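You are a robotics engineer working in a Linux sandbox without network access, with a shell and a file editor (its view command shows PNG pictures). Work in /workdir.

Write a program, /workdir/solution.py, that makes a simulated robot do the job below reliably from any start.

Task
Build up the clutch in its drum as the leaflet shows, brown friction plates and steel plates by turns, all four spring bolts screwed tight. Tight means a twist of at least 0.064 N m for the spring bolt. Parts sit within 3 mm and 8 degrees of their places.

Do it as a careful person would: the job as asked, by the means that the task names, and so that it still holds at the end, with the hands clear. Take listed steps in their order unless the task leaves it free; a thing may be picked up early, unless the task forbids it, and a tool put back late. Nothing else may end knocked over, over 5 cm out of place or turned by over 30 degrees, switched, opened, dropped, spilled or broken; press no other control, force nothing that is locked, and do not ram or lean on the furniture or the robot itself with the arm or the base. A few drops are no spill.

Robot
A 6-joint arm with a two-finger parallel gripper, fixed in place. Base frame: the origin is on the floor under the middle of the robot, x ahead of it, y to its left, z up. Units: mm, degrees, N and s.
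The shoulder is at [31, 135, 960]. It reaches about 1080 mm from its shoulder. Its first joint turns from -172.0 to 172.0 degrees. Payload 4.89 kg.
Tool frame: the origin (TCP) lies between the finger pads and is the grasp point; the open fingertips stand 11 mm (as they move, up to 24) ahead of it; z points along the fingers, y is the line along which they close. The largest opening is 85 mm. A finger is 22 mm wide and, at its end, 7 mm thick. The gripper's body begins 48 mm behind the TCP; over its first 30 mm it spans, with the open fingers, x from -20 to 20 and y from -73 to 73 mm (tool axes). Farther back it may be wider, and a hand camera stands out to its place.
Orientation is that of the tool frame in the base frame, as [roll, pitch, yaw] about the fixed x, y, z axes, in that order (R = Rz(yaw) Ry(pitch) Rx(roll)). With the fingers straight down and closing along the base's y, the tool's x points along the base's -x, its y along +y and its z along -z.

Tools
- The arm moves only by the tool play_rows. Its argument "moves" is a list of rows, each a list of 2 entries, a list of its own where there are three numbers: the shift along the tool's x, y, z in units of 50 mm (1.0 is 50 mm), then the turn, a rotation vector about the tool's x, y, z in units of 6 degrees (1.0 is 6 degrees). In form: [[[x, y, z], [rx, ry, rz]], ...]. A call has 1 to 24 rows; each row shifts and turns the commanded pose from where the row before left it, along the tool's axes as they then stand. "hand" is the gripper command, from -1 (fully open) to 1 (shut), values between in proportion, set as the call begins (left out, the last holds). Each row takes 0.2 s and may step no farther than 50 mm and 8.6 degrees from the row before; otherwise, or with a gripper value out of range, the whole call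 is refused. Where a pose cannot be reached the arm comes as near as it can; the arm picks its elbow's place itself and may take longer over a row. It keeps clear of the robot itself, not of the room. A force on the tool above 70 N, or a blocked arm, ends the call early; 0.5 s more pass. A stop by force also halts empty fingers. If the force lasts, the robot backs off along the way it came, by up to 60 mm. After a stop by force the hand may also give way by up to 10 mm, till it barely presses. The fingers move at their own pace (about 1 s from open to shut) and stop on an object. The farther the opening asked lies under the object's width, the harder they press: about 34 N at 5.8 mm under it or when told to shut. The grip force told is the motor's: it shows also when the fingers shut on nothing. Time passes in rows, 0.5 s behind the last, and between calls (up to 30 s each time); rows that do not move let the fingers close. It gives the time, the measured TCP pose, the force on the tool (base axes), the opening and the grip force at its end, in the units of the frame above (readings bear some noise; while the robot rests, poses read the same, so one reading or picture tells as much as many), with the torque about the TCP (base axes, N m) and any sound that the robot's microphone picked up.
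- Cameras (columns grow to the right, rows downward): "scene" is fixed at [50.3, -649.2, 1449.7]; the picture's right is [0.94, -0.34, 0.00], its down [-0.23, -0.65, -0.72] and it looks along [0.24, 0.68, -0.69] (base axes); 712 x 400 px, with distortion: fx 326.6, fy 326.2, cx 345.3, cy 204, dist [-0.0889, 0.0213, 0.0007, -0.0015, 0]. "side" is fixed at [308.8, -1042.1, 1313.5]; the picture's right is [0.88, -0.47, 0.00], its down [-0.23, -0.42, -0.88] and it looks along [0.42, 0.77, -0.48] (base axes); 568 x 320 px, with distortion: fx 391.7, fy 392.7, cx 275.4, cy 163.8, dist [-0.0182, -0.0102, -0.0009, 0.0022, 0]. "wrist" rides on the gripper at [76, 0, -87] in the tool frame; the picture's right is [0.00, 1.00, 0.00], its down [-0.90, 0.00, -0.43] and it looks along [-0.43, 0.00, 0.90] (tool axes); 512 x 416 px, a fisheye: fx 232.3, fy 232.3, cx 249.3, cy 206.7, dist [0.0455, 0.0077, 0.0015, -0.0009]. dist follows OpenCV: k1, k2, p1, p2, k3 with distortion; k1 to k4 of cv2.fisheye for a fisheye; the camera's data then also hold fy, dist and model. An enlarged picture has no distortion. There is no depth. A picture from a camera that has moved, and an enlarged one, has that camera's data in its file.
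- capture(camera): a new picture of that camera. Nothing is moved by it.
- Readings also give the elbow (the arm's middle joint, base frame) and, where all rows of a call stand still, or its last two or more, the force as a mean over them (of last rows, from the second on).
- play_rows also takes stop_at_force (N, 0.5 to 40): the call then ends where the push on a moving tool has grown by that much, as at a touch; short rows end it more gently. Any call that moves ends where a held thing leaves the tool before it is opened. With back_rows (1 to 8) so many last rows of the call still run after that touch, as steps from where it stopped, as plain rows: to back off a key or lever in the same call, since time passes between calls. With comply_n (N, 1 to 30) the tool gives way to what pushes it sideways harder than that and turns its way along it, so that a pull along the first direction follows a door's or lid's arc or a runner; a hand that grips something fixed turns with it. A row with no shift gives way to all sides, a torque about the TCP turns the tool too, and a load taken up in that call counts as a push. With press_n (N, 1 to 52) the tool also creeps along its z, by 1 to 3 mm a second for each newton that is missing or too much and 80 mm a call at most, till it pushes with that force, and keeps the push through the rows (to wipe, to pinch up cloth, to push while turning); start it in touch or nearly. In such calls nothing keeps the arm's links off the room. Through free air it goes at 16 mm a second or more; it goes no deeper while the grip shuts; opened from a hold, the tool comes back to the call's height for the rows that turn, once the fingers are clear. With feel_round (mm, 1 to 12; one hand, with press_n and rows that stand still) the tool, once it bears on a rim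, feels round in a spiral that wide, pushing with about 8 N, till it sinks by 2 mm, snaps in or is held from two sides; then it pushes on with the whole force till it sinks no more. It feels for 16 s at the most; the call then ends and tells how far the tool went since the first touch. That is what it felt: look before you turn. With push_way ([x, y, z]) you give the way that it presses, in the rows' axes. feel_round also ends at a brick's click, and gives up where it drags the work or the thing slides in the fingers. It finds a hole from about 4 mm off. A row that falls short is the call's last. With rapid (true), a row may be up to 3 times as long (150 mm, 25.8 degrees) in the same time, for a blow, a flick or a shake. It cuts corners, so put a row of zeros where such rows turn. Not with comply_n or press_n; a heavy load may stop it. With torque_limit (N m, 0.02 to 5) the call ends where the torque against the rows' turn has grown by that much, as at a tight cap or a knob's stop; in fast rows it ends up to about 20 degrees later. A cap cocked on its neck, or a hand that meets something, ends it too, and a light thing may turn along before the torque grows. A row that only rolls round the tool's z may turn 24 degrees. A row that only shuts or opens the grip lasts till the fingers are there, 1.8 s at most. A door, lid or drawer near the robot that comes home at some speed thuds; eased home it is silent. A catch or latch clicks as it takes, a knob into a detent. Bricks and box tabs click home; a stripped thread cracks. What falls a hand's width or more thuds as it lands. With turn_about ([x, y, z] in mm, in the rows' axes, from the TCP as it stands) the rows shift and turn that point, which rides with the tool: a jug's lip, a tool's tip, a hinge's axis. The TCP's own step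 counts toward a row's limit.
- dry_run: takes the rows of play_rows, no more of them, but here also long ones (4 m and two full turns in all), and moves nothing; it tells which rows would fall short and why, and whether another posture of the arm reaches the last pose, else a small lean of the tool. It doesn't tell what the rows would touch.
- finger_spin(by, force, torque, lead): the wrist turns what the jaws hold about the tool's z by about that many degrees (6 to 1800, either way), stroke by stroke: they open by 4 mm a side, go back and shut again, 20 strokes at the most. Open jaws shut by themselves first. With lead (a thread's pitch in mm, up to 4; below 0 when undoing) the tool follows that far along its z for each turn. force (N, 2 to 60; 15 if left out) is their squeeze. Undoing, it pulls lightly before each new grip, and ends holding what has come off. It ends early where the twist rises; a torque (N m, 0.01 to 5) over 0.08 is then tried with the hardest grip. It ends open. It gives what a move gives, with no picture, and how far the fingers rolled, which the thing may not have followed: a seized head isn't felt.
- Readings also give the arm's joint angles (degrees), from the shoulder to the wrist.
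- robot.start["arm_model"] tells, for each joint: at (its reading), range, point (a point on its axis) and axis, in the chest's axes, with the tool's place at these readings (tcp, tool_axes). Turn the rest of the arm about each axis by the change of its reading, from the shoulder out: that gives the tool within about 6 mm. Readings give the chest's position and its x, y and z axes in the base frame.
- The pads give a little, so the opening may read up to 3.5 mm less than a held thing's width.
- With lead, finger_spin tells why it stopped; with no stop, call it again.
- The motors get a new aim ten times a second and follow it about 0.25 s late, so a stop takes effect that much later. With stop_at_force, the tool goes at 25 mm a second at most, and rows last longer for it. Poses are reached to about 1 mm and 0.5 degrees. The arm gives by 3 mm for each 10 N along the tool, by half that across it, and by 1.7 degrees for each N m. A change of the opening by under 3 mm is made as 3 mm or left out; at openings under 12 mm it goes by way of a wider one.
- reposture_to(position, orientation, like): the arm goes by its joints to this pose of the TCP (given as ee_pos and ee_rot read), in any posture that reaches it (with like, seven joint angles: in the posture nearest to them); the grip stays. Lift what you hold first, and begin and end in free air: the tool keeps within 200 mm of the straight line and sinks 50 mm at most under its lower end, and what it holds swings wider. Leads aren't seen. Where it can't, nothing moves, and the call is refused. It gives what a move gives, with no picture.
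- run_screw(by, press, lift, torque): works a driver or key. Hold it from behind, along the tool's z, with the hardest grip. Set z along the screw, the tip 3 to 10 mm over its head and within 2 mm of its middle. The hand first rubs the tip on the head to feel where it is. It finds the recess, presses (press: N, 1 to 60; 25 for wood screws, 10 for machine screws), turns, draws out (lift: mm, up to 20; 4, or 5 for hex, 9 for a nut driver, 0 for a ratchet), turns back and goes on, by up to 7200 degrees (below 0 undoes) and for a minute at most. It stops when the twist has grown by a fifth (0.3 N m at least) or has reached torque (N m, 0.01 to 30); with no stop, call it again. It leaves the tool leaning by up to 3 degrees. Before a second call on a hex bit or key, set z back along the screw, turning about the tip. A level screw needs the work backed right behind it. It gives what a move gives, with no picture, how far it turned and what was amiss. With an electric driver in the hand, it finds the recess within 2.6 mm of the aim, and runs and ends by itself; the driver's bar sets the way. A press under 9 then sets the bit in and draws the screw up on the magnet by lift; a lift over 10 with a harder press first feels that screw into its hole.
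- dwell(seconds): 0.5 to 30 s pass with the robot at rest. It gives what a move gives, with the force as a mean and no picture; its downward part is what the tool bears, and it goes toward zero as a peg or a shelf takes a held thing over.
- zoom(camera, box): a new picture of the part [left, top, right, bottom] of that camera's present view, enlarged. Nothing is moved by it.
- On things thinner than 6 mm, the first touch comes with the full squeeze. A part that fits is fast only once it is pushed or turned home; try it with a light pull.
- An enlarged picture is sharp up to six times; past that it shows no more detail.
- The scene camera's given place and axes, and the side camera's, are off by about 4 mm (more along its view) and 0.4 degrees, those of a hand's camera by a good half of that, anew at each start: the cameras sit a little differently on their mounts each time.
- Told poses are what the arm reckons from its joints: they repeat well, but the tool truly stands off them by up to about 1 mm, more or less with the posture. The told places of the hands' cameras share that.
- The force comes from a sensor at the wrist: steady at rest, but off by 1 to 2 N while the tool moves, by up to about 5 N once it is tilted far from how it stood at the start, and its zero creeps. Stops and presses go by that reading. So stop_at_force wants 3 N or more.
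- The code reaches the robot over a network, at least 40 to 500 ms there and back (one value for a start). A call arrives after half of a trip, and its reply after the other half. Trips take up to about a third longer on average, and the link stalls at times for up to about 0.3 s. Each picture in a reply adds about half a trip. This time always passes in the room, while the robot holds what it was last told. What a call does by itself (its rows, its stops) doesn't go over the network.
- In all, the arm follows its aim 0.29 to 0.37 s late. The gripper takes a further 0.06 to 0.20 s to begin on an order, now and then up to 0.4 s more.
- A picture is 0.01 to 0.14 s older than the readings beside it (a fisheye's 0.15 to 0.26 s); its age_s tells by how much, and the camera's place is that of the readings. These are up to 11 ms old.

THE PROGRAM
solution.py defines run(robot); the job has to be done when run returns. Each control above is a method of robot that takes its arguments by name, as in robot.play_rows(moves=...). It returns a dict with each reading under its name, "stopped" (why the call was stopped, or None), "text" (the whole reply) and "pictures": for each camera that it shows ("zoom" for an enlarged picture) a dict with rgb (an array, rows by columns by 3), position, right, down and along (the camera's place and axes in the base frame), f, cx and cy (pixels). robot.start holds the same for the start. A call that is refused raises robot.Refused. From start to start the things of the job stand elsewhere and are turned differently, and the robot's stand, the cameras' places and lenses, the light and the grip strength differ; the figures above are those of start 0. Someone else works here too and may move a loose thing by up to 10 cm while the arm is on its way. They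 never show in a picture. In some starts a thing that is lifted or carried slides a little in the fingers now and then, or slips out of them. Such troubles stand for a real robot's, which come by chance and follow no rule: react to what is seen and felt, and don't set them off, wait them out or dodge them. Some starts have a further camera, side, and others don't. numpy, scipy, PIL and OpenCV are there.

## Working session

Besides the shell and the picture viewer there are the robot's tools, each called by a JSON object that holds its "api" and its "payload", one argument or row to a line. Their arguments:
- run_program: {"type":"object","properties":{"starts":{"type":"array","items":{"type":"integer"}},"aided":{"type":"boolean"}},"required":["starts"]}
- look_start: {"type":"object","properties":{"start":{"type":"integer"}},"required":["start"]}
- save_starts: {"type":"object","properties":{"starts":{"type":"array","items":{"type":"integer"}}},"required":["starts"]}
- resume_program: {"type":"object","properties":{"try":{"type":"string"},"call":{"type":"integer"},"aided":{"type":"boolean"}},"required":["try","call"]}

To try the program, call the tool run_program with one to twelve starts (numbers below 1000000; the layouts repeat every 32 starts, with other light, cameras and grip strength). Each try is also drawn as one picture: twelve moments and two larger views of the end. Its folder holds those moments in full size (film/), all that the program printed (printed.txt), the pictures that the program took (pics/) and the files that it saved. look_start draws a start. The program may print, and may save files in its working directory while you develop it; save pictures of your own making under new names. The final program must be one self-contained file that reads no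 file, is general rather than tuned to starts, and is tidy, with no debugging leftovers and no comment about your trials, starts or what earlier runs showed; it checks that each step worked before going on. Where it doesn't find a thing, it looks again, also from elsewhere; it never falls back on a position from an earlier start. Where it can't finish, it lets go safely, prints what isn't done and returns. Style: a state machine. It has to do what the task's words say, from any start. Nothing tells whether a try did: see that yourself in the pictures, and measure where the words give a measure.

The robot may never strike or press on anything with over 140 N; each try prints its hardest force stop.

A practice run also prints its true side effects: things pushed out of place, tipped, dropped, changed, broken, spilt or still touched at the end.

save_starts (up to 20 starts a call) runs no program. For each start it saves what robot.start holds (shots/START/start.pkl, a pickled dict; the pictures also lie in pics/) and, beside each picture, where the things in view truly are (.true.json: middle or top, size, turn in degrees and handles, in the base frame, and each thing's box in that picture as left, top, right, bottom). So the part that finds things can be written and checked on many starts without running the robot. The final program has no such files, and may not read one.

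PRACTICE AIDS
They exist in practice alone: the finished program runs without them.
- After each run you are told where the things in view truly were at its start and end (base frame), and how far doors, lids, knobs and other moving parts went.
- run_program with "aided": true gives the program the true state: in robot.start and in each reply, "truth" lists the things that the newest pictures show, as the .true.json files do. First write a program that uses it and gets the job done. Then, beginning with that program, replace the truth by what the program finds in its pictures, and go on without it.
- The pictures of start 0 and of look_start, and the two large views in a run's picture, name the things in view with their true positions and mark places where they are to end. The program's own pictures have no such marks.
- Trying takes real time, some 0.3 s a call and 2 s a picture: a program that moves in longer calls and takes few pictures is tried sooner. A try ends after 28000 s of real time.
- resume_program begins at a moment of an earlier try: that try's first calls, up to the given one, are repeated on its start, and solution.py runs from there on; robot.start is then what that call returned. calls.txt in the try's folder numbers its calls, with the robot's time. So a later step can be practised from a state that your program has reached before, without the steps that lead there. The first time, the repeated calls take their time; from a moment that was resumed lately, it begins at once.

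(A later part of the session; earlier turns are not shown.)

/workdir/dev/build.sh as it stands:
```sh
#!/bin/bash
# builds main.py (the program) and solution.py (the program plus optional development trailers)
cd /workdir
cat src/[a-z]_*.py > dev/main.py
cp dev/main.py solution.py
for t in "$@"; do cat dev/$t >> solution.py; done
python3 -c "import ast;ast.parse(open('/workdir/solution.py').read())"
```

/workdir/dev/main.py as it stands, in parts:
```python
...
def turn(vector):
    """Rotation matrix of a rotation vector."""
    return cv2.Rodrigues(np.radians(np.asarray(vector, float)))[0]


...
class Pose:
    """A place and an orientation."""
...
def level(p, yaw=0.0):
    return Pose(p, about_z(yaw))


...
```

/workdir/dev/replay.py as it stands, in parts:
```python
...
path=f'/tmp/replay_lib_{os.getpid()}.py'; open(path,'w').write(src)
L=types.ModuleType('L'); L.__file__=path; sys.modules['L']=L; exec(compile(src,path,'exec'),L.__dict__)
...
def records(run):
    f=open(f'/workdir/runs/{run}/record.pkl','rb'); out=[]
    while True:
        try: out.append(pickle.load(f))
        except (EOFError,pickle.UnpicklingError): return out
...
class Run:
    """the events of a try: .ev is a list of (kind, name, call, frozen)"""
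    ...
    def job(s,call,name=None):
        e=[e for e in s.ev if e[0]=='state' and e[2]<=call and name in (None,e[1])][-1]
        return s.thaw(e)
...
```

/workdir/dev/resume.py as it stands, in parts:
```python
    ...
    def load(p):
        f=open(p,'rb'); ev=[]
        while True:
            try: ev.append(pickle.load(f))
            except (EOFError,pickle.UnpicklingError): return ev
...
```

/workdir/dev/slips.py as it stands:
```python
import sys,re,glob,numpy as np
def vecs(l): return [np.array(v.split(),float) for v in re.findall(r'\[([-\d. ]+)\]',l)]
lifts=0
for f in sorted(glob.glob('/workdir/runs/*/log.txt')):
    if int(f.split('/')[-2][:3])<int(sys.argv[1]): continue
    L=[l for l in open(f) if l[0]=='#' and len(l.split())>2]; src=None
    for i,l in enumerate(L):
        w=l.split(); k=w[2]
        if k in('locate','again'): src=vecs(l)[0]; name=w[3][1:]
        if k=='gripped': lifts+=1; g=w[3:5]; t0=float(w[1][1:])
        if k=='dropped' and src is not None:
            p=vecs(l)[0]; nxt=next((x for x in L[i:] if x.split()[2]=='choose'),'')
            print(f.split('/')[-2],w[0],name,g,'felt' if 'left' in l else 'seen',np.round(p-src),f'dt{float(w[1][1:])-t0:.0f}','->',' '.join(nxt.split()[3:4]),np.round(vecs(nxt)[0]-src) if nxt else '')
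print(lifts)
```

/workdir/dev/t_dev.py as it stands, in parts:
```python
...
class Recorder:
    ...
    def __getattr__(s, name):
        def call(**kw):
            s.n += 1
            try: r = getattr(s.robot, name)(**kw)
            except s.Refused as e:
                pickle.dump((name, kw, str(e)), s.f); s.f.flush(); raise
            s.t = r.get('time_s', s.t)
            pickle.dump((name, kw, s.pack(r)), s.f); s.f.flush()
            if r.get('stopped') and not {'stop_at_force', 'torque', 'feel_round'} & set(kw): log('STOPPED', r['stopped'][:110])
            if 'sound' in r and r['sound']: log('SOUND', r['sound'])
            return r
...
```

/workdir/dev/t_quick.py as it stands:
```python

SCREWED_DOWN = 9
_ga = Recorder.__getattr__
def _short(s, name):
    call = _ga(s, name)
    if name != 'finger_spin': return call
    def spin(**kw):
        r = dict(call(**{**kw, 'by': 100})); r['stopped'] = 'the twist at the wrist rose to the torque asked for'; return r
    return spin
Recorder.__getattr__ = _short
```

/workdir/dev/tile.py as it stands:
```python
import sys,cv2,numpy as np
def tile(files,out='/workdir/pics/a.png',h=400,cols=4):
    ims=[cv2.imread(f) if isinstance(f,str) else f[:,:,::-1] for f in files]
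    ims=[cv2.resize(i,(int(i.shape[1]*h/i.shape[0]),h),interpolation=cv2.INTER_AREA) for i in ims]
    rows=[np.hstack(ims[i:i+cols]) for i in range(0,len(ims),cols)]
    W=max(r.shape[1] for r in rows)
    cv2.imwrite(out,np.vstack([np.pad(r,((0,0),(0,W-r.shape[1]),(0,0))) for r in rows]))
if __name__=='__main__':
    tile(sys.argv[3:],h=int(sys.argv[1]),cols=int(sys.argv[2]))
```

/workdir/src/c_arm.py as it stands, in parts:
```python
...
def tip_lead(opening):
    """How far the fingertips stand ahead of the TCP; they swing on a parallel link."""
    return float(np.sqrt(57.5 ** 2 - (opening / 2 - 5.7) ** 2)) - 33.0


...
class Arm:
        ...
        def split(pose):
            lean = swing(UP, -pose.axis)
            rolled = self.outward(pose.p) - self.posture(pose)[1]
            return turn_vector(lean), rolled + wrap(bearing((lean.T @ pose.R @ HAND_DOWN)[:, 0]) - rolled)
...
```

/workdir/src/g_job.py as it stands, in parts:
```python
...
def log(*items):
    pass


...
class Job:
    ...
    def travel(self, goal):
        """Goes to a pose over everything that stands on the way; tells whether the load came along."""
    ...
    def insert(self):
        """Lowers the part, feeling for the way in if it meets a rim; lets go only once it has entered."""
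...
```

```bash
cd /workdir && cat > /tmp/a.py <<'E'
import sys; sys.path.insert(0,'/workdir/dev')
from replay import *
import collections
c=collections.Counter()
for run in ('031_start224','031_start236'):
    rec=records(run)
    for r in rec[1:]:
        if isinstance(r[2],dict):
            for k in r[2]: c[k]+=1
            for w in ('crack','thud','click'):
                if w in r[2].get('text',''): c[w+'!'+r[0]]+=1
    last=[r for r in rec[1:] if r[0]=='finger_spin'][-1]; del rec
print(c); print(last[2]['text'])
# the new path code on the failing move
R=Run('033_start229'); job=R.job(10,'put_aside'); arm=job.arm; arm.most_roll=171
class Fake:
    def play_rows(s,moves,**k):
        for m in moves:
            assert np.linalg.norm(m[0])<=1 and np.linalg.norm(m[1])*6<8.6
            s.p=s.p@L.Pose(np.array(m[0])*50,L.turn(np.array(m[1])*6)); s.t.append((s.p@job.in_hand).tilt)
        return {**arm.reading,'stopped':None}
f=arm.robot=Fake(); f.p=arm.aim; f.t=[]
job.travel(L.level([764,239,795],18.7)@job.in_hand.inv); print(len(f.t),max(f.t))
E
python3 /tmp/a.py && dev/build.sh t_dev.py t_quick.py
```

```text
Counter({'stopped': 1134, 'text': 1134, 'pictures': 1134, 'time_s': 902, 'ee_pos': 902, 'ee_rot': 902, 'ft_force': 902, 'ft_torque': 902, 'opening': 902, 'grasp_force': 902, 'joint angles': 902, 'elbow': 902, 'chest position': 902, 'chest axes': 902, "joints allow a turn about the tool's z of": 878, 'mean force': 684, 'fingers rolled': 24, 'strokes': 24, '3.75 times; it has an f, cx and cy of its own': 16, '3.76 times; it has an f, cx and cy of its own': 15, '2.66 times; it has an f, cx and cy of its own': 14, '2.67 times; it has an f, cx and cy of its own': 12, '3.79 times; it has an f, cx and cy of its own': 9, 'stopped in row 6': 8, '2.65 times; it has an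 f, cx and cy of its own': 7, '1.69 times; it has an f, cx and cy of its own': 7, '2.04 times; it has an f, cx and cy of its own': 6, '2.64 times; it has an f, cx and cy of its own': 6, '8.13 times; it has an f, cx and cy of its own': 5, '7.88 times; it has an f, cx and cy of its own': 5, '7.76 times; it has an f, cx and cy of its own': 5, '2.58 times; it has an f, cx and cy of its own': 4, '1.63 times; it has an f, cx and cy of its own': 4, '2.97 times; it has an f, cx and cy of its own': 4, '3.72 times; it has an f, cx and cy of its own': 4, '7.86 times; it has an f, cx and cy of its own': 4, 'the tool went since the first touch': 4, 'stopped in row 2': 4, '2.79 times; it has an f, cx and cy of its own': 4, '2.56 times; it has an f, cx and cy of its own': 3, '1.64 times; it has an f, cx and cy of its own': 3, '1.71 times; it has an f, cx and cy of its own': 3, '7.52 times; it has an f, cx and cy of its own': 3, '7.85 times; it has an f, cx and cy of its own': 3, '8.00 times; it has an f, cx and cy of its own': 3, '3.73 times; it has an f, cx and cy of its own': 3, 'stopped in row 12': 3, '8.22 times; it has an f, cx and cy of its own': 3, '1.65 times; it has an f, cx and cy of its own': 3, '8.16 times; it has an f, cx and cy of its own': 3, '2.03 times; it has an f, cx and cy of its own': 2, '2.53 times; it has an f, cx and cy of its own': 2, '1.70 times; it has an f, cx and cy of its own': 2, '1.67 times; it has an f, cx and cy of its own': 2, '4.51 times; it has an f, cx and cy of its own': 2, 'stopped in row 7': 2, '4.79 times; it has an f, cx and cy of its own': 2, '4.82 times; it has an f, cx and cy of its own': 2, '7.98 times; it has an f, cx and cy of its own': 2, 'stopped in row 13': 2, '2.77 times; it has an f, cx and cy of its own': 2, '1.73 times; it has an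 f, cx and cy of its own': 2, '2.55 times; it has an f, cx and cy of its own': 2, '7.78 times; it has an f, cx and cy of its own': 2, '4.76 times; it has an f, cx and cy of its own': 2, '1.26 times; it has an f, cx and cy of its own': 1, 'stopped in row 9': 1, '6.43 times; it has an f, cx and cy of its own': 1, '1.81 times; it has an f, cx and cy of its own': 1, '2.76 times; it has an f, cx and cy of its own': 1, '2.23 times; it has an f, cx and cy of its own': 1, '2.92 times; it has an f, cx and cy of its own': 1, '1.72 times; it has an f, cx and cy of its own': 1, '2.49 times; it has an f, cx and cy of its own': 1, '2.87 times; it has an f, cx and cy of its own': 1, '2.52 times; it has an f, cx and cy of its own': 1, '2.90 times; it has an f, cx and cy of its own': 1, '1.74 times; it has an f, cx and cy of its own': 1, 'stopped in row 4': 1, '1.68 times; it has an f, cx and cy of its own': 1, '2.95 times; it has an f, cx and cy of its own': 1, 'stopped in row 3': 1, '1.66 times; it has an f, cx and cy of its own': 1, '2.00 times; it has an f, cx and cy of its own': 1, '7.51 times; it has an f, cx and cy of its own': 1, '3.78 times; it has an f, cx and cy of its own': 1, '8.09 times; it has an f, cx and cy of its own': 1, '8.11 times; it has an f, cx and cy of its own': 1, '4.50 times; it has an f, cx and cy of its own': 1, '4.57 times; it has an f, cx and cy of its own': 1, '7.65 times; it has an f, cx and cy of its own': 1, '7.75 times; it has an f, cx and cy of its own': 1, '4.71 times; it has an f, cx and cy of its own': 1, '1.28 times; it has an f, cx and cy of its own': 1, '2.57 times; it has an f, cx and cy of its own': 1, '2.05 times; it has an f, cx and cy of its own': 1, '6.44 times; it has an f, cx and cy of its own': 1, '1.82 times; it has an f, cx and cy of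 its own': 1, '2.25 times; it has an f, cx and cy of its own': 1, '2.50 times; it has an f, cx and cy of its own': 1, '2.93 times; it has an f, cx and cy of its own': 1, '2.94 times; it has an f, cx and cy of its own': 1, '1.75 times; it has an f, cx and cy of its own': 1, '2.85 times; it has an f, cx and cy of its own': 1, '2.54 times; it has an f, cx and cy of its own': 1, '2.51 times; it has an f, cx and cy of its own': 1, '2.68 times; it has an f, cx and cy of its own': 1, '4.53 times; it has an f, cx and cy of its own': 1, '4.55 times; it has an f, cx and cy of its own': 1, '4.54 times; it has an f, cx and cy of its own': 1, '4.49 times; it has an f, cx and cy of its own': 1, 'heard': 1, 'thud!play_rows': 1, '4.77 times; it has an f, cx and cy of its own': 1, '8.14 times; it has an f, cx and cy of its own': 1, 'stopped in row 11': 1})
time_s: 1960.0
ee_pos: [838.0, -283.4, 863.0]
ee_rot: [-178.5, 0.1, 149.0]
ft_force: [-1.3, 0.0, -0.4]
mean force: [-1.68, -0.12, -0.37]
ft_torque: [-0.01, -0.17, -0.01]
opening: 19.2
grasp_force: 0.0
joint angles: [-28.9, 53.4, 0.0, 52.6, 106.1, 91.5, 2.1]
elbow: [362.0, -159.0, 1213.0]
chest position: [-0.0, 0.0, 960.0]
chest axes: [[1.0, 0.0, 0.0], [0.0, 1.0, 0.0], [0.0, 0.0, 1.0]]
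fingers rolled: 201.0
strokes: 4
stopped: the twist at the wrist rose to the torque asked for
59 0.09915044043172971
```

```bash
cd /workdir && sed -i "s/if 'sound' in r and r\['sound'\]: log('SOUND', r\['sound'\])/if r.get('heard'): log('SOUND', r['heard'])/" dev/t_dev.py && grep -c heard dev/t_dev.py && dev/build.sh t_dev.py t_quick.py
```

```text
1
```

{"api": "run_program", "payload": {
  "starts": [256,257,259,260,261,262,264,266,267,268,270,271]
}}

```text
start 256: the program ran to its end; ended at 1135 s after 498 calls; force stops 0; side effects: none; picture: runs/035_start256/film.png
truly, at the start (base frame, mm): bronze thrust washer middle [610.0, -236.0, 758.0], turned -90.0 degrees; clutch hub middle [626.0, -127.0, 765.0], turned -94.0 degrees; brown friction plate middle [692.0, 204.0, 759.0], turned -98.0 degrees; steel plate middle [826.0, -452.0, 758.0], turned -85.0 degrees; brown friction plate middle [669.0, 56.0, 759.0], turned -88.0 degrees; steel plate middle [821.0, -602.0, 758.0], turned -71.0 degrees; brown friction plate middle [850.0, 180.0, 759.0], turned -78.0 degrees; steel plate middle [661.0, -597.0, 758.0], turned -57.0 degrees; brown friction plate middle [828.0, 32.0, 759.0], turned -68.0 degrees; pressure plate middle [792.0, -446.0, 769.0], turned 18.0 degrees; blue clutch spring middle [719.0, -252.0, 760.0], turned 173.0 degrees; blue clutch spring middle [759.0, -274.0, 759.0], turned 72.0 degrees; blue clutch spring middle [813.0, -329.0, 751.0], turned 178.0 degrees; blue clutch spring middle [655.0, -326.0, 760.0], turned -90.0 degrees; spring bolt middle [655.0, -236.0, 765.0], turned -90.0 degrees; spring bolt middle [655.0, -281.0, 765.0], turned -90.0 degrees
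truly, at the end (base frame, mm): bronze thrust washer middle [820.0, -215.0, 781.0], turned -70.0 degrees; clutch hub middle [820.0, -215.0, 807.0], turned -91.0 degrees; brown friction plate middle [820.0, -215.0, 799.0], turned -120.0 degrees; steel plate middle [820.0, -215.0, 801.0], turned -90.0 degrees; brown friction plate middle [820.0, -215.0, 804.0], turned -90.0 degrees; steel plate middle [820.0, -215.0, 796.0], turned -60.0 degrees; brown friction plate middle [820.0, -215.0, 788.0], turned -90.0 degrees; steel plate middle [820.0, -215.0, 790.0], turned -60.0 degrees; brown friction plate middle [820.0, -215.0, 793.0], turned -90.0 degrees; pressure plate middle [821.0, -215.0, 816.0], turned 90.0 degrees; blue clutch spring middle [801.0, -197.0, 821.0], turned 173.0 degrees; blue clutch spring middle [838.0, -234.0, 821.0], turned 143.0 degrees; blue clutch spring middle [802.0, -233.0, 821.0], turned -81.0 degrees; blue clutch spring middle [838.0, -197.0, 821.0], turned -21.0 degrees; spring bolt middle [801.0, -233.0, 839.0], turned -157.0 degrees; spring bolt middle [801.0, -197.0, 839.0], turned -148.0 degrees
The clutch is built up and its four bolts are tight.

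start 257: the program ran to its end; ended at 1066 s after 481 calls; force stops 0; side effects: none; picture: runs/035_start257/film.png
truly, at the start (base frame, mm): bronze thrust washer middle [610.0, -236.0, 758.0], turned -90.0 degrees; clutch hub middle [602.0, -144.0, 765.0], turned 179.0 degrees; brown friction plate middle [674.0, 188.0, 759.0], turned -79.0 degrees; steel plate middle [822.0, -456.0, 758.0], turned -66.0 degrees; brown friction plate middle [703.0, 41.0, 759.0], turned -69.0 degrees; steel plate middle [866.0, -599.0, 758.0], turned -52.0 degrees; brown friction plate middle [831.0, 219.0, 759.0], turned -59.0 degrees; steel plate middle [714.0, -646.0, 758.0], turned -38.0 degrees; brown friction plate middle [860.0, 72.0, 759.0], turned -49.0 degrees; pressure plate middle [687.0, -502.0, 767.0], turned 6.0 degrees; blue clutch spring middle [777.0, -134.0, 759.0], turned 126.0 degrees; blue clutch spring middle [731.0, -279.0, 755.0], turned 88.0 degrees; blue clutch spring middle [754.0, -318.0, 751.0], turned 46.0 degrees; blue clutch spring middle [655.0, -326.0, 760.0], turned -90.0 degrees; spring bolt middle [689.0, -205.0, 752.0], turned -180.0 degrees; spring bolt middle [655.0, -281.0, 765.0], turned -90.0 degrees
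truly, at the end (base frame, mm): bronze thrust washer middle [820.0, -215.0, 781.0], turned -68.0 degrees; clutch hub middle [820.0, -215.0, 807.0], turned -180.0 degrees; brown friction plate middle [820.0, -215.0, 799.0], turned -120.0 degrees; steel plate middle [820.0, -215.0, 790.0], turned -90.0 degrees; brown friction plate middle [820.0, -215.0, 804.0], turned -120.0 degrees; steel plate middle [820.0, -215.0, 796.0], turned -60.0 degrees; brown friction plate middle [820.0, -215.0, 793.0], turned -90.0 degrees; steel plate middle [820.0, -215.0, 801.0], turned -60.0 degrees; brown friction plate middle [820.0, -215.0, 788.0], turned -90.0 degrees; pressure plate middle [821.0, -214.0, 816.0], turned 0.0 degrees; blue clutch spring middle [838.0, -233.0, 821.0], turned 154.0 degrees; blue clutch spring middle [838.0, -197.0, 821.0], turned -33.0 degrees; blue clutch spring middle [802.0, -233.0, 821.0], turned 152.0 degrees; blue clutch spring middle [802.0, -196.0, 821.0], turned -89.0 degrees; spring bolt middle [802.0, -196.0, 839.0], turned 91.0 degrees; spring bolt middle [839.0, -233.0, 839.0], turned -161.0 degrees
The clutch is built up and its four bolts are tight.

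start 259: the program ran to its end; ended at 1062 s after 500 calls; force stops 0; side effects: none; picture: runs/035_start259/film.png
truly, at the start (base frame, mm): bronze thrust washer middle [656.0, -89.0, 758.0], turned -89.0 degrees; clutch hub middle [700.0, 13.0, 765.0], turned -90.0 degrees; brown friction plate middle [743.0, 357.0, 759.0], turned -93.0 degrees; steel plate middle [861.0, -306.0, 758.0], turned -76.0 degrees; brown friction plate middle [735.0, 207.0, 759.0], turned -83.0 degrees; steel plate middle [879.0, -455.0, 758.0], turned -62.0 degrees; brown friction plate middle [903.0, 349.0, 759.0], turned -73.0 degrees; steel plate middle [720.0, -474.0, 758.0], turned -48.0 degrees; brown friction plate middle [895.0, 199.0, 759.0], turned -63.0 degrees; pressure plate middle [790.0, -333.0, 767.0], turned -154.0 degrees; blue clutch spring middle [769.0, -4.0, 749.0], turned 87.0 degrees; blue clutch spring middle [747.0, -132.0, 760.0], turned -89.0 degrees; blue clutch spring middle [866.0, -182.0, 751.0], turned 119.0 degrees; blue clutch spring middle [661.0, -156.0, 760.0], turned -54.0 degrees; spring bolt middle [728.0, -73.0, 761.0], turned -169.0 degrees; spring bolt middle [702.0, -133.0, 765.0], turned -89.0 degrees
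truly, at the end (base frame, mm): bronze thrust washer middle [870.0, -65.0, 781.0], turned -46.0 degrees; clutch hub middle [870.0, -66.0, 807.0], turned -90.0 degrees; brown friction plate middle [870.0, -65.0, 799.0], turned -120.0 degrees; steel plate middle [870.0, -66.0, 801.0], turned -90.0 degrees; brown friction plate middle [870.0, -65.0, 788.0], turned -90.0 degrees; steel plate middle [870.0, -66.0, 790.0], turned -60.0 degrees; brown friction plate middle [870.0, -65.0, 804.0], turned -90.0 degrees; steel plate middle [870.0, -66.0, 796.0], turned -60.0 degrees; brown friction plate middle [870.0, -65.0, 793.0], turned -90.0 degrees; pressure plate middle [869.0, -66.0, 816.0], turned -90.0 degrees; blue clutch spring middle [888.0, -47.0, 821.0], turned -166.0 degrees; blue clutch spring middle [851.0, -48.0, 821.0], turned -96.0 degrees; blue clutch spring middle [851.0, -84.0, 821.0], turned -162.0 degrees; blue clutch spring middle [888.0, -84.0, 821.0], turned 1.0 degrees; spring bolt middle [888.0, -47.0, 839.0], turned 38.0 degrees; spring bolt middle [888.0, -84.0, 839.0], turned 148.0 degrees
The clutch is built up and its four bolts are tight.

start 260: the program ran to its end; ended at 1419 s after 559 calls; force stops 0; side effects: none; picture: runs/035_start260/film.png
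truly, at the start (base frame, mm): bronze thrust washer middle [547.0, -245.0, 758.0], turned -135.0 degrees; clutch hub middle [656.0, -204.0, 765.0], turned -134.0 degrees; brown friction plate middle [895.0, -1.0, 759.0], turned -138.0 degrees; steel plate middle [541.0, -583.0, 758.0], turned -133.0 degrees; brown friction plate middle [784.0, -101.0, 759.0], turned -128.0 degrees; steel plate middle [425.0, -678.0, 758.0], turned -119.0 degrees; brown friction plate middle [1002.0, -120.0, 759.0], turned -118.0 degrees; steel plate middle [323.0, -555.0, 758.0], turned -105.0 degrees; brown friction plate middle [891.0, -220.0, 759.0], turned -108.0 degrees; pressure plate middle [405.0, -474.0, 767.0], turned 1.0 degrees; blue clutch spring middle [611.0, -308.0, 760.0], turned -135.0 degrees; blue clutch spring middle [618.0, -383.0, 759.0], turned -177.0 degrees; blue clutch spring middle [666.0, -449.0, 759.0], turned -29.0 degrees; blue clutch spring middle [516.0, -340.0, 760.0], turned -135.0 degrees; spring bolt middle [579.0, -276.0, 765.0], turned -135.0 degrees; spring bolt middle [547.0, -308.0, 765.0], turned -135.0 degrees
truly, at the end (base frame, mm): bronze thrust washer middle [711.0, -378.0, 781.0], turned -47.0 degrees; clutch hub middle [711.0, -378.0, 807.0], turned -135.0 degrees; brown friction plate middle [711.0, -378.0, 799.0], turned -135.0 degrees; steel plate middle [711.0, -378.0, 790.0], turned -135.0 degrees; brown friction plate middle [711.0, -378.0, 793.0], turned -135.0 degrees; steel plate middle [711.0, -378.0, 796.0], turned -105.0 degrees; brown friction plate middle [711.0, -378.0, 804.0], turned -135.0 degrees; steel plate middle [711.0, -378.0, 801.0], turned -105.0 degrees; brown friction plate middle [711.0, -378.0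, 788.0], turned -105.0 degrees; pressure plate middle [711.0, -379.0, 816.0], turned 136.0 degrees; blue clutch spring middle [712.0, -353.0, 821.0], turned 168.0 degrees; blue clutch spring middle [711.0, -404.0, 821.0], turned 123.0 degrees; blue clutch spring middle [737.0, -379.0, 821.0], turned 84.0 degrees; blue clutch spring middle [685.0, -379.0, 821.0], turned -124.0 degrees; spring bolt middle [685.0, -378.0, 839.0], turned 129.0 degrees; spring bolt middle [711.0, -352.0, 839.0], turned 127.0 degrees
The clutch is built up and its four bolts are tight.

start 261: the program ran to its end; ended at 981 s after 504 calls; force stops 0; side effects: none; picture: runs/035_start261/film.png
truly, at the start (base frame, mm): bronze thrust washer middle [710.0, -186.0, 758.0], turned -90.0 degrees; clutch hub middle [752.0, -82.0, 765.0], turned -93.0 degrees; brown friction plate middle [764.0, 239.0, 759.0], turned -95.0 degrees; steel plate middle [968.0, -469.0, 758.0], turned -102.0 degrees; brown friction plate middle [750.0, 89.0, 759.0], turned -85.0 degrees; steel plate middle [918.0, -610.0, 758.0], turned -88.0 degrees; brown friction plate middle [923.0, 224.0, 759.0], turned -75.0 degrees; steel plate middle [767.0, -557.0, 758.0], turned -74.0 degrees; brown friction plate middle [910.0, 75.0, 759.0], turned -65.0 degrees; pressure plate middle [779.0, -507.0, 769.0], turned -12.0 degrees; blue clutch spring middle [800.0, -186.0, 760.0], turned -90.0 degrees; blue clutch spring middle [831.0, -240.0, 760.0], turned 128.0 degrees; blue clutch spring middle [861.0, -294.0, 751.0], turned -71.0 degrees; blue clutch spring middle [755.0, -276.0, 760.0], turned -90.0 degrees; spring bolt middle [755.0, -186.0, 765.0], turned -90.0 degrees; spring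 bolt middle [755.0, -231.0, 765.0], turned -90.0 degrees
truly, at the end (base frame, mm): bronze thrust washer middle [920.0, -165.0, 781.0], turned -75.0 degrees; clutch hub middle [920.0, -165.0, 807.0], turned -90.0 degrees; brown friction plate middle [920.0, -165.0, 804.0], turned -120.0 degrees; steel plate middle [920.0, -165.0, 790.0], turned -90.0 degrees; brown friction plate middle [920.0, -165.0, 788.0], turned -90.0 degrees; steel plate middle [920.0, -165.0, 796.0], turned -150.0 degrees; brown friction plate middle [920.0, -165.0, 793.0], turned -90.0 degrees; steel plate middle [920.0, -165.0, 801.0], turned -60.0 degrees; brown friction plate middle [920.0, -165.0, 799.0], turned -90.0 degrees; pressure plate middle [920.0, -164.0, 816.0], turned 0.0 degrees; blue clutch spring middle [901.0, -183.0, 821.0], turned -28.0 degrees; blue clutch spring middle [939.0, -183.0, 821.0], turned 74.0 degrees; blue clutch spring middle [901.0, -147.0, 821.0], turned -65.0 degrees; blue clutch spring middle [938.0, -147.0, 821.0], turned -38.0 degrees; spring bolt middle [939.0, -183.0, 839.0], turned 150.0 degrees; spring bolt middle [902.0, -183.0, 839.0], turned 150.0 degrees
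The clutch is built up and its four bolts are tight.

start 262: the program ran to its end; ended at 1027 s after 484 calls; force stops 0; side effects: none; picture: runs/035_start262/film.png
truly, at the start (base frame, mm): bronze thrust washer middle [560.0, -236.0, 758.0], turned -90.0 degrees; clutch hub middle [599.0, -141.0, 765.0], turned -89.0 degrees; brown friction plate middle [662.0, 171.0, 759.0], turned -92.0 degrees; steel plate middle [794.0, -456.0, 758.0], turned -81.0 degrees; brown friction plate middle [656.0, 21.0, 759.0], turned -82.0 degrees; steel plate middle [799.0, -606.0, 758.0], turned -67.0 degrees; brown friction plate middle [822.0, 164.0, 759.0], turned -72.0 degrees; steel plate middle [639.0, -611.0, 758.0], turned -53.0 degrees; brown friction plate middle [816.0, 15.0, 759.0], turned -62.0 degrees; pressure plate middle [713.0, -543.0, 769.0], turned 17.0 degrees; blue clutch spring middle [679.0, -249.0, 755.0], turned 75.0 degrees; blue clutch spring middle [650.0, -281.0, 760.0], turned -90.0 degrees; blue clutch spring middle [650.0, -326.0, 760.0], turned -90.0 degrees; blue clutch spring middle [605.0, -326.0, 760.0], turned -90.0 degrees; spring bolt middle [605.0, -236.0, 765.0], turned -90.0 degrees; spring bolt middle [605.0, -281.0, 765.0], turned -90.0 degrees
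truly, at the end (base frame, mm): bronze thrust washer middle [770.0, -215.0, 781.0], turned -67.0 degrees; clutch hub middle [770.0, -215.0, 807.0], turned -90.0 degrees; brown friction plate middle [770.0, -215.0, 793.0], turned -120.0 degrees; steel plate middle [770.0, -215.0, 790.0], turned -90.0 degrees; brown friction plate middle [770.0, -215.0, 804.0], turned -90.0 degrees; steel plate middle [770.0, -215.0, 801.0], turned -60.0 degrees; brown friction plate middle [770.0, -215.0, 788.0], turned -90.0 degrees; steel plate middle [770.0, -215.0, 796.0], turned -60.0 degrees; brown friction plate middle [770.0, -215.0, 799.0], turned -60.0 degrees; pressure plate middle [769.0, -215.0, 816.0], turned 90.0 degrees; blue clutch spring middle [789.0, -233.0, 821.0], turned -13.0 degrees; blue clutch spring middle [752.0, -233.0, 821.0], turned -11.0 degrees; blue clutch spring middle [789.0, -196.0, 821.0], turned -10.0 degrees; blue clutch spring middle [752.0, -197.0, 821.0], turned -78.0 degrees; spring bolt middle [789.0, -233.0, 839.0], turned -156.0 degrees; spring bolt middle [752.0, -233.0, 839.0], turned -156.0 degrees
The clutch is built up and its four bolts are tight.

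start 264: the program ran to its end; ended at 999 s after 481 calls; force stops 0; side effects: none; picture: runs/035_start264/film.png
truly, at the start (base frame, mm): bronze thrust washer middle [660.0, -236.0, 758.0], turned -90.0 degrees; clutch hub middle [690.0, -130.0, 765.0], turned -95.0 degrees; brown friction plate middle [781.0, 222.0, 759.0], turned -101.0 degrees; steel plate middle [922.0, -497.0, 758.0], turned -97.0 degrees; brown friction plate middle [752.0, 75.0, 759.0], turned -91.0 degrees; steel plate middle [885.0, -642.0, 758.0], turned -83.0 degrees; brown friction plate middle [938.0, 192.0, 759.0], turned -81.0 degrees; steel plate middle [730.0, -603.0, 758.0], turned -69.0 degrees; brown friction plate middle [909.0, 44.0, 759.0], turned -71.0 degrees; pressure plate middle [729.0, -503.0, 769.0], turned 114.0 degrees; blue clutch spring middle [788.0, -186.0, 759.0], turned 54.0 degrees; blue clutch spring middle [801.0, -280.0, 759.0], turned -174.0 degrees; blue clutch spring middle [794.0, -336.0, 749.0], turned -90.0 degrees; blue clutch spring middle [705.0, -326.0, 760.0], turned -90.0 degrees; spring bolt middle [705.0, -236.0, 765.0], turned -90.0 degrees; spring bolt middle [705.0, -281.0, 765.0], turned -90.0 degrees
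truly, at the end (base frame, mm): bronze thrust washer middle [871.0, -215.0, 781.0], turned -56.0 degrees; clutch hub middle [870.0, -215.0, 807.0], turned -90.0 degrees; brown friction plate middle [870.0, -215.0, 804.0], turned -120.0 degrees; steel plate middle [870.0, -214.0, 790.0], turned -90.0 degrees; brown friction plate middle [870.0, -215.0, 788.0], turned -120.0 degrees; steel plate middle [870.0, -215.0, 796.0], turned 30.0 degrees; brown friction plate middle [870.0, -215.0, 793.0], turned -90.0 degrees; steel plate middle [871.0, -214.0, 801.0], turned -60.0 degrees; brown friction plate middle [870.0, -215.0, 799.0], turned -90.0 degrees; pressure plate middle [871.0, -215.0, 816.0], turned 89.0 degrees; blue clutch spring middle [889.0, -234.0, 821.0], turned -173.0 degrees; blue clutch spring middle [852.0, -233.0, 821.0], turned -163.0 degrees; blue clutch spring middle [889.0, -196.0, 821.0], turned 9.0 degrees; blue clutch spring middle [852.0, -195.0, 821.0], turned -90.0 degrees; spring bolt middle [889.0, -196.0, 839.0], turned 146.0 degrees; spring bolt middle [889.0, -233.0, 839.0], turned -151.0 degrees
The clutch is built up and its four bolts are tight.

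start 266: the program ran to its end; ended at 1008 s after 392 calls; force stops 0; side effects: none; picture: runs/035_start266/film.png
truly, at the start (base frame, mm): bronze thrust washer middle [710.0, -186.0, 758.0], turned -90.0 degrees; clutch hub middle [747.0, -85.0, 765.0], turned -89.0 degrees; brown friction plate middle [748.0, 221.0, 759.0], turned -84.0 degrees; steel plate middle [930.0, -385.0, 758.0], turned -83.0 degrees; brown friction plate middle [765.0, 72.0, 759.0], turned -74.0 degrees; steel plate middle [930.0, -535.0, 758.0], turned -69.0 degrees; brown friction plate middle [907.0, 238.0, 759.0], turned -64.0 degrees; steel plate middle [770.0, -535.0, 758.0], turned -55.0 degrees; brown friction plate middle [924.0, 89.0, 759.0], turned -54.0 degrees; pressure plate middle [823.0, -401.0, 768.0], turned -122.0 degrees; blue clutch spring middle [818.0, -122.0, 749.0], turned 90.0 degrees; blue clutch spring middle [800.0, -231.0, 760.0], turned -90.0 degrees; blue clutch spring middle [849.0, -278.0, 751.0], turned 45.0 degrees; blue clutch spring middle [779.0, -282.0, 760.0], turned 44.0 degrees; spring bolt middle [755.0, -186.0, 765.0], turned -90.0 degrees; spring bolt middle [755.0, -231.0, 765.0], turned -90.0 degrees
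truly, at the end (base frame, mm): bronze thrust washer middle [920.0, -165.0, 781.0], turned -147.0 degrees; clutch hub middle [920.0, -165.0, 807.0], turned -90.0 degrees; brown friction plate middle [920.0, -165.0, 804.0], turned -120.0 degrees; steel plate middle [920.0, -165.0, 801.0], turned -90.0 degrees; brown friction plate middle [920.0, -165.0, 799.0], turned -90.0 degrees; steel plate middle [920.0, -164.0, 796.0], turned -60.0 degrees; brown friction plate middle [920.0, -165.0, 788.0], turned -90.0 degrees; steel plate middle [920.0, -165.0, 790.0], turned -60.0 degrees; brown friction plate middle [920.0, -165.0, 793.0], turned -60.0 degrees; pressure plate middle [892.0, -273.0, 784.0], turned -87.0 degrees; blue clutch spring middle [818.0, -122.0, 749.0], turned 90.0 degrees; blue clutch spring middle [800.0, -231.0, 760.0], turned -90.0 degrees; blue clutch spring middle [841.0, -296.0, 751.0], turned 30.0 degrees; blue clutch spring middle [779.0, -282.0, 760.0], turned 44.0 degrees; spring bolt middle [755.0, -186.0, 765.0], turned -90.0 degrees; spring bolt middle [755.0, -231.0, 765.0], turned -90.0 degrees
Not finished: no pressure plate was found. Still to be fitted: pressure plate, spring, spring, spring, spring, bolt, bolt, bolt, bolt.

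start 267: the program ran to its end; ended at 1125 s after 559 calls; force stops 1, the hardest at 70 N; side effects: none; picture: runs/035_start267/film.png
truly, at the start (base frame, mm): bronze thrust washer middle [710.0, -186.0, 758.0], turned -90.0 degrees; clutch hub middle [730.0, -71.0, 765.0], turned -86.0 degrees; brown friction plate middle [752.0, 244.0, 759.0], turned -85.0 degrees; steel plate middle [960.0, -442.0, 758.0], turned -91.0 degrees; brown friction plate middle [764.0, 95.0, 759.0], turned -75.0 degrees; steel plate middle [939.0, -591.0, 758.0], turned -77.0 degrees; brown friction plate middle [911.0, 258.0, 759.0], turned -65.0 degrees; steel plate middle [781.0, -569.0, 758.0], turned -63.0 degrees; brown friction plate middle [924.0, 108.0, 759.0], turned -55.0 degrees; pressure plate middle [916.0, -444.0, 769.0], turned -110.0 degrees; blue clutch spring middle [800.0, -186.0, 760.0], turned -90.0 degrees; blue clutch spring middle [869.0, -241.0, 759.0], turned 152.0 degrees; blue clutch spring middle [800.0, -276.0, 760.0], turned -90.0 degrees; blue clutch spring middle [755.0, -276.0, 760.0], turned -90.0 degrees; spring bolt middle [755.0, -186.0, 765.0], turned -90.0 degrees; spring bolt middle [755.0, -231.0, 765.0], turned -90.0 degrees
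truly, at the end (base frame, mm): bronze thrust washer middle [920.0, -165.0, 781.0], turned -47.0 degrees; clutch hub middle [920.0, -165.0, 807.0], turned -90.0 degrees; brown friction plate middle [920.0, -165.0, 804.0], turned 150.0 degrees; steel plate middle [920.0, -165.0, 796.0], turned -90.0 degrees; brown friction plate middle [920.0, -165.0, 793.0], turned -90.0 degrees; steel plate middle [920.0, -165.0, 801.0], turned -60.0 degrees; brown friction plate middle [920.0, -165.0, 799.0], turned -90.0 degrees; steel plate middle [920.0, -165.0, 790.0], turned -60.0 degrees; brown friction plate middle [920.0, -165.0, 788.0], turned -60.0 degrees; pressure plate middle [920.0, -165.0, 816.0], turned -90.0 degrees; blue clutch spring middle [901.0, -183.0, 821.0], turned -28.0 degrees; blue clutch spring middle [939.0, -184.0, 821.0], turned 57.0 degrees; blue clutch spring middle [902.0, -147.0, 821.0], turned -89.0 degrees; blue clutch spring middle [938.0, -147.0, 821.0], turned -37.0 degrees; spring bolt middle [938.0, -184.0, 839.0], turned 147.0 degrees; spring bolt middle [901.0, -184.0, 839.0], turned 146.0 degrees
The clutch is built up and its four bolts are tight.

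start 268: the program ran to its end; ended at 1465 s after 516 calls; force stops 0; side effects: none; picture: runs/035_start268/film.png
truly, at the start (base frame, mm): bronze thrust washer middle [610.0, -286.0, 758.0], turned -90.0 degrees; clutch hub middle [648.0, -170.0, 765.0], turned -83.0 degrees; brown friction plate middle [666.0, 146.0, 759.0], turned -85.0 degrees; steel plate middle [854.0, -502.0, 758.0], turned -87.0 degrees; brown friction plate middle [679.0, -4.0, 759.0], turned -75.0 degrees; steel plate middle [845.0, -652.0, 758.0], turned -73.0 degrees; brown friction plate middle [825.0, 160.0, 759.0], turned -65.0 degrees; steel plate middle [685.0, -642.0, 758.0], turned -59.0 degrees; brown friction plate middle [838.0, 10.0, 759.0], turned -55.0 degrees; pressure plate middle [746.0, -521.0, 765.0], turned 163.0 degrees; blue clutch spring middle [718.0, -290.0, 760.0], turned 101.0 degrees; blue clutch spring middle [700.0, -331.0, 760.0], turned -90.0 degrees; blue clutch spring middle [757.0, -366.0, 749.0], turned -178.0 degrees; blue clutch spring middle [655.0, -376.0, 760.0], turned -90.0 degrees; spring bolt middle [645.0, -235.0, 750.0], turned -83.0 degrees; spring bolt middle [655.0, -331.0, 765.0], turned -90.0 degrees
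truly, at the end (base frame, mm): bronze thrust washer middle [820.0, -265.0, 781.0], turned -69.0 degrees; clutch hub middle [820.0, -265.0, 807.0], turned -91.0 degrees; brown friction plate middle [820.0, -265.0, 804.0], turned -90.0 degrees; steel plate middle [820.0, -265.0, 790.0], turned -90.0 degrees; brown friction plate middle [820.0, -265.0, 799.0], turned -90.0 degrees; steel plate middle [820.0, -265.0, 801.0], turned -60.0 degrees; brown friction plate middle [820.0, -265.0, 793.0], turned -90.0 degrees; steel plate middle [820.0, -265.0, 796.0], turned -60.0 degrees; brown friction plate middle [820.0, -265.0, 788.0], turned -60.0 degrees; pressure plate middle [820.0, -265.0, 816.0], turned -179.0 degrees; blue clutch spring middle [801.0, -284.0, 821.0], turned 150.0 degrees; blue clutch spring middle [839.0, -247.0, 821.0], turned -37.0 degrees; blue clutch spring middle [839.0, -284.0, 821.0], turned -24.0 degrees; blue clutch spring middle [802.0, -246.0, 821.0], turned -80.0 degrees; spring bolt middle [838.0, -284.0, 839.0], turned 137.0 degrees; spring bolt middle [801.0, -247.0, 839.0], turned -162.0 degrees
The clutch is built up and its four bolts are tight.

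start 270: the program ran to its end; ended at 1056 s after 493 calls; force stops 0; side effects: none; picture: runs/035_start270/film.png
truly, at the start (base frame, mm): bronze thrust washer middle [553.0, -287.0, 758.0], turned -93.0 degrees; clutch hub middle [591.0, -168.0, 765.0], turned -90.0 degrees; brown friction plate middle [637.0, 152.0, 759.0], turned -96.0 degrees; steel plate middle [774.0, -522.0, 758.0], turned -86.0 degrees; brown friction plate middle [621.0, 3.0, 759.0], turned -86.0 degrees; steel plate middle [766.0, -672.0, 758.0], turned -72.0 degrees; brown friction plate middle [796.0, 135.0, 759.0], turned -76.0 degrees; steel plate middle [607.0, -664.0, 758.0], turned -58.0 degrees; brown friction plate middle [780.0, -14.0, 759.0], turned -66.0 degrees; pressure plate middle [649.0, -604.0, 769.0], turned 100.0 degrees; blue clutch spring middle [643.0, -291.0, 760.0], turned -93.0 degrees; blue clutch spring middle [631.0, -362.0, 760.0], turned -59.0 degrees; blue clutch spring middle [759.0, -391.0, 751.0], turned 16.0 degrees; blue clutch spring middle [594.0, -379.0, 760.0], turned -93.0 degrees; spring bolt middle [598.0, -289.0, 765.0], turned -93.0 degrees; spring bolt middle [596.0, -334.0, 765.0], turned -93.0 degrees
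truly, at the end (base frame, mm): bronze thrust washer middle [770.0, -265.0, 781.0], turned -90.0 degrees; clutch hub middle [770.0, -265.0, 807.0], turned -90.0 degrees; brown friction plate middle [770.0, -265.0, 804.0], turned -90.0 degrees; steel plate middle [770.0, -265.0, 790.0], turned -90.0 degrees; brown friction plate middle [770.0, -265.0, 799.0], turned -90.0 degrees; steel plate middle [770.0, -265.0, 796.0], turned -60.0 degrees; brown friction plate middle [770.0, -265.0, 793.0], turned -90.0 degrees; steel plate middle [770.0, -265.0, 801.0], turned -60.0 degrees; brown friction plate middle [770.0, -266.0, 788.0], turned -60.0 degrees; pressure plate middle [771.0, -265.0, 816.0], turned 180.0 degrees; blue clutch spring middle [752.0, -246.0, 821.0], turned -102.0 degrees; blue clutch spring middle [788.0, -283.0, 821.0], turned -63.0 degrees; blue clutch spring middle [789.0, -246.0, 821.0], turned 89.0 degrees; blue clutch spring middle [751.0, -283.0, 821.0], turned 9.0 degrees; spring bolt middle [752.0, -284.0, 839.0], turned -157.0 degrees; spring bolt middle [788.0, -284.0, 839.0], turned -157.0 degrees
The clutch is built up and its four bolts are tight.

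start 271: the program ran to its end; ended at 1045 s after 530 calls; force stops 0; side effects: none; picture: runs/035_start271/film.png
truly, at the start (base frame, mm): bronze thrust washer middle [590.0, -259.0, 758.0], turned -82.0 degrees; clutch hub middle [660.0, -137.0, 765.0], turned -96.0 degrees; brown friction plate middle [681.0, 188.0, 759.0], turned -78.0 degrees; steel plate middle [842.0, -471.0, 758.0], turned -83.0 degrees; brown friction plate middle [711.0, 41.0, 759.0], turned -68.0 degrees; steel plate middle [840.0, -621.0, 758.0], turned -70.0 degrees; brown friction plate middle [838.0, 220.0, 759.0], turned -58.0 degrees; steel plate middle [680.0, -619.0, 758.0], turned -56.0 degrees; brown friction plate middle [868.0, 73.0, 759.0], turned -48.0 degrees; pressure plate middle [734.0, -477.0, 765.0], turned 10.0 degrees; blue clutch spring middle [679.0, -247.0, 760.0], turned -82.0 degrees; blue clutch spring middle [727.0, -296.0, 753.0], turned -78.0 degrees; blue clutch spring middle [872.0, -320.0, 751.0], turned -160.0 degrees; blue clutch spring middle [646.0, -342.0, 760.0], turned -82.0 degrees; spring bolt middle [634.0, -253.0, 765.0], turned -82.0 degrees; spring bolt middle [640.0, -297.0, 765.0], turned -82.0 degrees
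truly, at the end (base frame, mm): bronze thrust washer middle [820.0, -215.0, 781.0], turned -54.0 degrees; clutch hub middle [820.0, -215.0, 807.0], turned -90.0 degrees; brown friction plate middle [820.0, -215.0, 793.0], turned -90.0 degrees; steel plate middle [820.0, -215.0, 796.0], turned -90.0 degrees; brown friction plate middle [820.0, -215.0, 804.0], turned 0.0 degrees; steel plate middle [820.0, -215.0, 801.0], turned -60.0 degrees; brown friction plate middle [820.0, -215.0, 788.0], turned -90.0 degrees; steel plate middle [820.0, -215.0, 790.0], turned -60.0 degrees; brown friction plate middle [820.0, -215.0, 799.0], turned -60.0 degrees; pressure plate middle [821.0, -215.0, 816.0], turned 0.0 degrees; blue clutch spring middle [802.0, -233.0, 821.0], turned -27.0 degrees; blue clutch spring middle [838.0, -196.0, 821.0], turned -169.0 degrees; blue clutch spring middle [839.0, -234.0, 821.0], turned -133.0 degrees; blue clutch spring middle [802.0, -197.0, 821.0], turned -53.0 degrees; spring bolt middle [838.0, -234.0, 839.0], turned -161.0 degrees; spring bolt middle [839.0, -197.0, 839.0], turned -152.0 degrees
The clutch is built up and its four bolts are tight.
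```

```bash
cd /workdir; python3 dev/slips.py 35; grep -v identify runs/035_start266/log.txt | grep -A14 "choose <pressure" | tail -22 | cut -c1-150; echo; grep -v identify runs/035_start267/log.txt | grep -B8 -A14 -m1 "STOPPED.*force" | cut -c1-170
```

```text
035_start261 #46 washer ['37.60', '28.20'] felt [-0. -0. 48.] dt2 -> <washer [-0. -0.  1.]
035_start266 #41 washer ['35.30', '20.10'] felt [172.  19.  92.] dt4 -> <washer [119.  -3. -12.]
035_start266 #200 pressure ['20.70', '33.10'] felt [-39. -96.  58.] dt4 -> <steel [107.  16. -11.]
035_start266 #258 pressure ['20.70', '33.00'] felt [ 96. 247. 116.] dt4 ->  
035_start267 #130 friction ['77.90', '0.10'] seen [   9. -424.   96.] dt5 -> <friction [-147. -163.   -1.]
035_start267 #203 friction ['78.30', '0.90'] seen [   7. -421.   98.] dt5 -> <friction [ 1.  0. -1.]
035_start267 #279 friction ['77.90', '0.10'] seen [ 169. -409.   97.] dt5 -> <friction [-0. -1.  0.]
035_start271 #85 friction ['78.10', '0.00'] seen [ 139. -404.   94.] dt6 -> <friction [157.  33.  -0.]
035_start271 #224 friction ['78.40', '0.20'] seen [ 111. -256.   97.] dt4 -> <friction [ 1. -2. -1.]
035_start271 #243 friction ['78.40', '0.80'] seen [ 110. -254.   96.] dt4 -> <friction [ 1. -1. -1.]
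232
#200 t468 STOPPED stopped in row 4: the held thing left the tool; the commanded pose is now the measured one
#200 t468 dropped stopped in row 4: the held thing left the tool; the commanded pose is now the measured one P[784.1 -496.7 825.5][54.8 170.7 0.8]
#208 t484 choose <steel [930.0 -385.1 757.1] y7 t0.6> False 4.90
#211 t490 locate <steel [930.2 -384.6 756.6] y7 t0.1> [0.2 0.5 -0.5] 1.00
#211 t490 grasp lean 10.00 entry 61.80 cost 4.00 
#215 t498 down False 0.32 [0.0 0.2 0.3]
#216 t500 gripped 72.00 0.00
#217 t501 carry 0.78 [919.7 -164.7 807.9]
#219 t504 held steel [0.2 -0.5 -1.5] [0.1 -0.1 0.0] 0.87
--
#248 t565 choose <pressure [822.2 -415.1 765.1] y59 t6.3> False 0.26
#251 t572 locate <pressure [822.1 -415.2 764.8] y59 t6.3> [-0.1 -0.1 -0.2] 0.99
#251 t572 grasp lean 6.26 entry 29.80 cost 0.00 
#255 t580 down False 0.13 [-0.4 0.1 0.2]
#256 t582 gripped 20.70 33.00
#257 t584 carry 12.79 [919.7 -164.7 805.2]
#258 t586 STOPPED stopped in row 9: the held thing left the tool; the commanded pose is now the measured one
#258 t586 dropped stopped in row 9: the held thing left the tool; the commanded pose is now the measured one P[918.0 -168.4 881.1][-1.1 -179.7 0.2]
#275 t630 on clutch <pressure [913.2 -175.1 828.2] y91 t1.0> 0.24
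#339 t837 on clutch <pressure [919.2 -165.6 823.3] y29 t4.3> 0.19
#390 t1003 GiveUp: no pressure plate was found
#392 t1008 cpu 154.56

#110 t220 place [-0.0 -0.3 -0.2] 0.78
#112 t224 insert False 0.64 [0.2 0.2 0.6] [-0.1 0.3 -0.2]
#119 t235 verify steel [0.4 0.3 0.1] 0.18 0.03 0.82
#119 t235 hub 0.04 0.88
#119 t235 choose <friction [911.2 256.6 758.3] y25 t0.5> False 2.85
#122 t250 locate <friction [910.8 256.9 759.0] y24 t0.4> [-0.5 0.3 0.7] 0.69
#122 t250 grasp lean 0.00 entry 68.30 cost 2.00 
#126 t258 down False 0.87 [0.4 0.3 0.9]
#127 t259 STOPPED stopped in row 1: the force on the tool passed its limit at 70 N (the readings are from after the stop); the c
#127 t259 gripped 77.90 0.10
#128 t260 carry 0.01 [920.2 -165.7 806.4]
#130 t264 held friction [0.2 0.4 -0.5] [0.8 0.1 0.0] 0.10
#130 t264 slid [6.5 -0.4 -4.4] [0.4 -23.3 -0.5] 0.15
#130 t264 dropped None P[920.1 -166.6 855.0][31.5 177.1 1.2]
#138 t278 choose <friction [763.9 94.2 758.1] y15 t0.5> False 5.37
#141 t294 locate <friction [764.1 93.8 758.9] y14 t0.3> [0.1 -0.4 0.7] 0.68
#141 t294 grasp lean 0.00 entry 68.30 cost 2.00 
#145 t302 down False 0.23 [-0.2 0.2 0.2]
#146 t303 gripped 77.70 0.10
#147 t304 carry 0.00 [920.2 -165.7 808.0]
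#149 t308 held friction [-0.3 -0.9 -0.4] [-0.1 -0.1 -0.0] 0.64
#149 t308 place [-0.1 0.2 -0.0] 0.79
#151 t312 insert False -0.58 [0.3 -0.0 -0.6] [-0.3 0.6 -0.3]
```

```bash
cd /workdir && cat > /tmp/a.py <<'E'
import sys; sys.path.insert(0,'/workdir/dev')
from replay import *
import re
rows=[]
for d in sorted(glob.glob('/workdir/runs/03[15]_*')):
    run=d.split('/')[-1]; lines=[l.split() for l in open(d+'/log.txt') if l[0]=='#']
    rec=None
    for i,w in enumerate(lines):
        if w[2]=='locate' and w[3] in('<friction',):
            seq=[x for x in lines[i+1:i+9]]
            g=next((x for x in seq if x[2]=='gripped'),None); gr=next((x for x in seq if x[2]=='grasp'),None); h=next((x for x in seq if x[2]=='held'),None)
            if not g or not h: continue
            if rec is None:
                rec=[]; f=open(d+'/record.pkl','rb')
                while len(rec)<330:
                    try: r=pickle.load(f)
                    except EOFError: break
                    rec.append({k:r[2][k] for k in('ee_pos','ft_force','opening') if k in r[2]} if isinstance(r,tuple) and isinstance(r[2],dict) else {})
            n=int(g[0][1:]); a,b=rec[n-1],rec[n]
            rows.append((float(h[-1])>0.3,run[-3:],float(gr[4]),float(gr[6]),float(gr[8]),a['ee_pos'][2],b['ee_pos'][2]-a['ee_pos'][2],b['ft_force'][2]-a['ft_force'][2],b['opening'],float(w[6][:-1])))
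rows.sort(key=lambda r:(r[2]>1.5,r[5]))
for r in rows:
    if r[2]<1.5 and (not r[0] or r[7]>4): print('ok ' if r[0] else 'BAD',r[1],np.round(r[2:],1))
print(sum(r[2]<1.5 for r in rows),'level;', [(r[1],np.round(r[2:],1).tolist()) for r in rows if r[2]>=1.5 and not r[0]], sum(r[2]>=1.5 for r in rows))
print(np.round([r[5] for r in rows if r[2]<1.5 and r[0]],1)); print(np.round([r[7] for r in rows if r[2]<1.5 and r[0]])); print(L.tip_lead(73.3),L.tip_lead(64.3),L.tip_lead(78))
E
python3 /tmp/a.py
```

```text
BAD 236 [  0.   64.3   0.  770.6   1.6   3.4  79.2 759.4]
BAD 267 [  0.   68.3   2.  771.2   1.1   2.1  78.3 759.3]
BAD 267 [0.000e+00 6.830e+01 2.000e+00 7.716e+02 8.000e-01 7.000e-01 7.790e+01
 7.590e+02]
BAD 271 [  0.   64.3   0.  771.7   0.    1.6  78.1 760.4]
BAD 227 [  0.   68.3   2.  771.8   1.4   2.6  78.4 759.5]
BAD 267 [0.000e+00 6.830e+01 2.000e+00 7.719e+02 7.000e-01 2.500e+00 7.790e+01
 7.590e+02]
BAD 271 [  0.   64.3   0.  772.1   0.8   2.5  78.4 760.5]
BAD 271 [  0.   64.3   0.  772.2   0.9   2.7  78.4 760.4]
94 level; [] 9
[769.6 769.8 769.8 769.9 770.  770.  770.2 770.2 770.2 770.3 770.3 770.3
 770.3 770.4 770.4 770.4 770.4 770.4 770.4 770.4 770.5 770.5 770.5 770.5
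 770.5 770.6 770.6 770.6 770.6 770.6 770.6 770.6 770.6 770.7 770.7 770.7
 770.8 770.8 770.8 770.8 770.8 770.8 770.8 770.8 770.9 770.9 770.9 770.9
 770.9 770.9 770.9 770.9 770.9 771.  771.  771.  771.  771.  771.  771.
 771.1 771.1 771.1 771.1 771.1 771.1 771.2 771.2 771.2 771.2 771.2 771.2
 771.3 771.3 771.3 771.3 771.3 771.4 771.5 771.5 771.5 771.6 771.6 771.7
 771.7 771.8]
[ 0. -0. -0. -0. -0. -0. -1. -0. -2. -0. -2. -0.  0. -0. -0. -0. -1. -0.
 -2. -0. -0. -0. -0.  0. -0. -0. -0. -0. -0. -2. -0. -1. -1. -3.  0. -0.
 -0. -1.  0. -2. -0. -2. -0. -0. -0. -0. -3. -0. -1.  0. -4.  0. -0. -0.
 -0. -2. -1. -0. -0. -3. -0. -1. -0. -0. -0. -0. -0. -0. -0. -1. -5. -0.
 -2. -0.  0. -0. -0. -1. -0. -0. -1. -0. -0. -0. -0. -0.]
15.459751340674458 18.055337624973163 13.876006655857537
```

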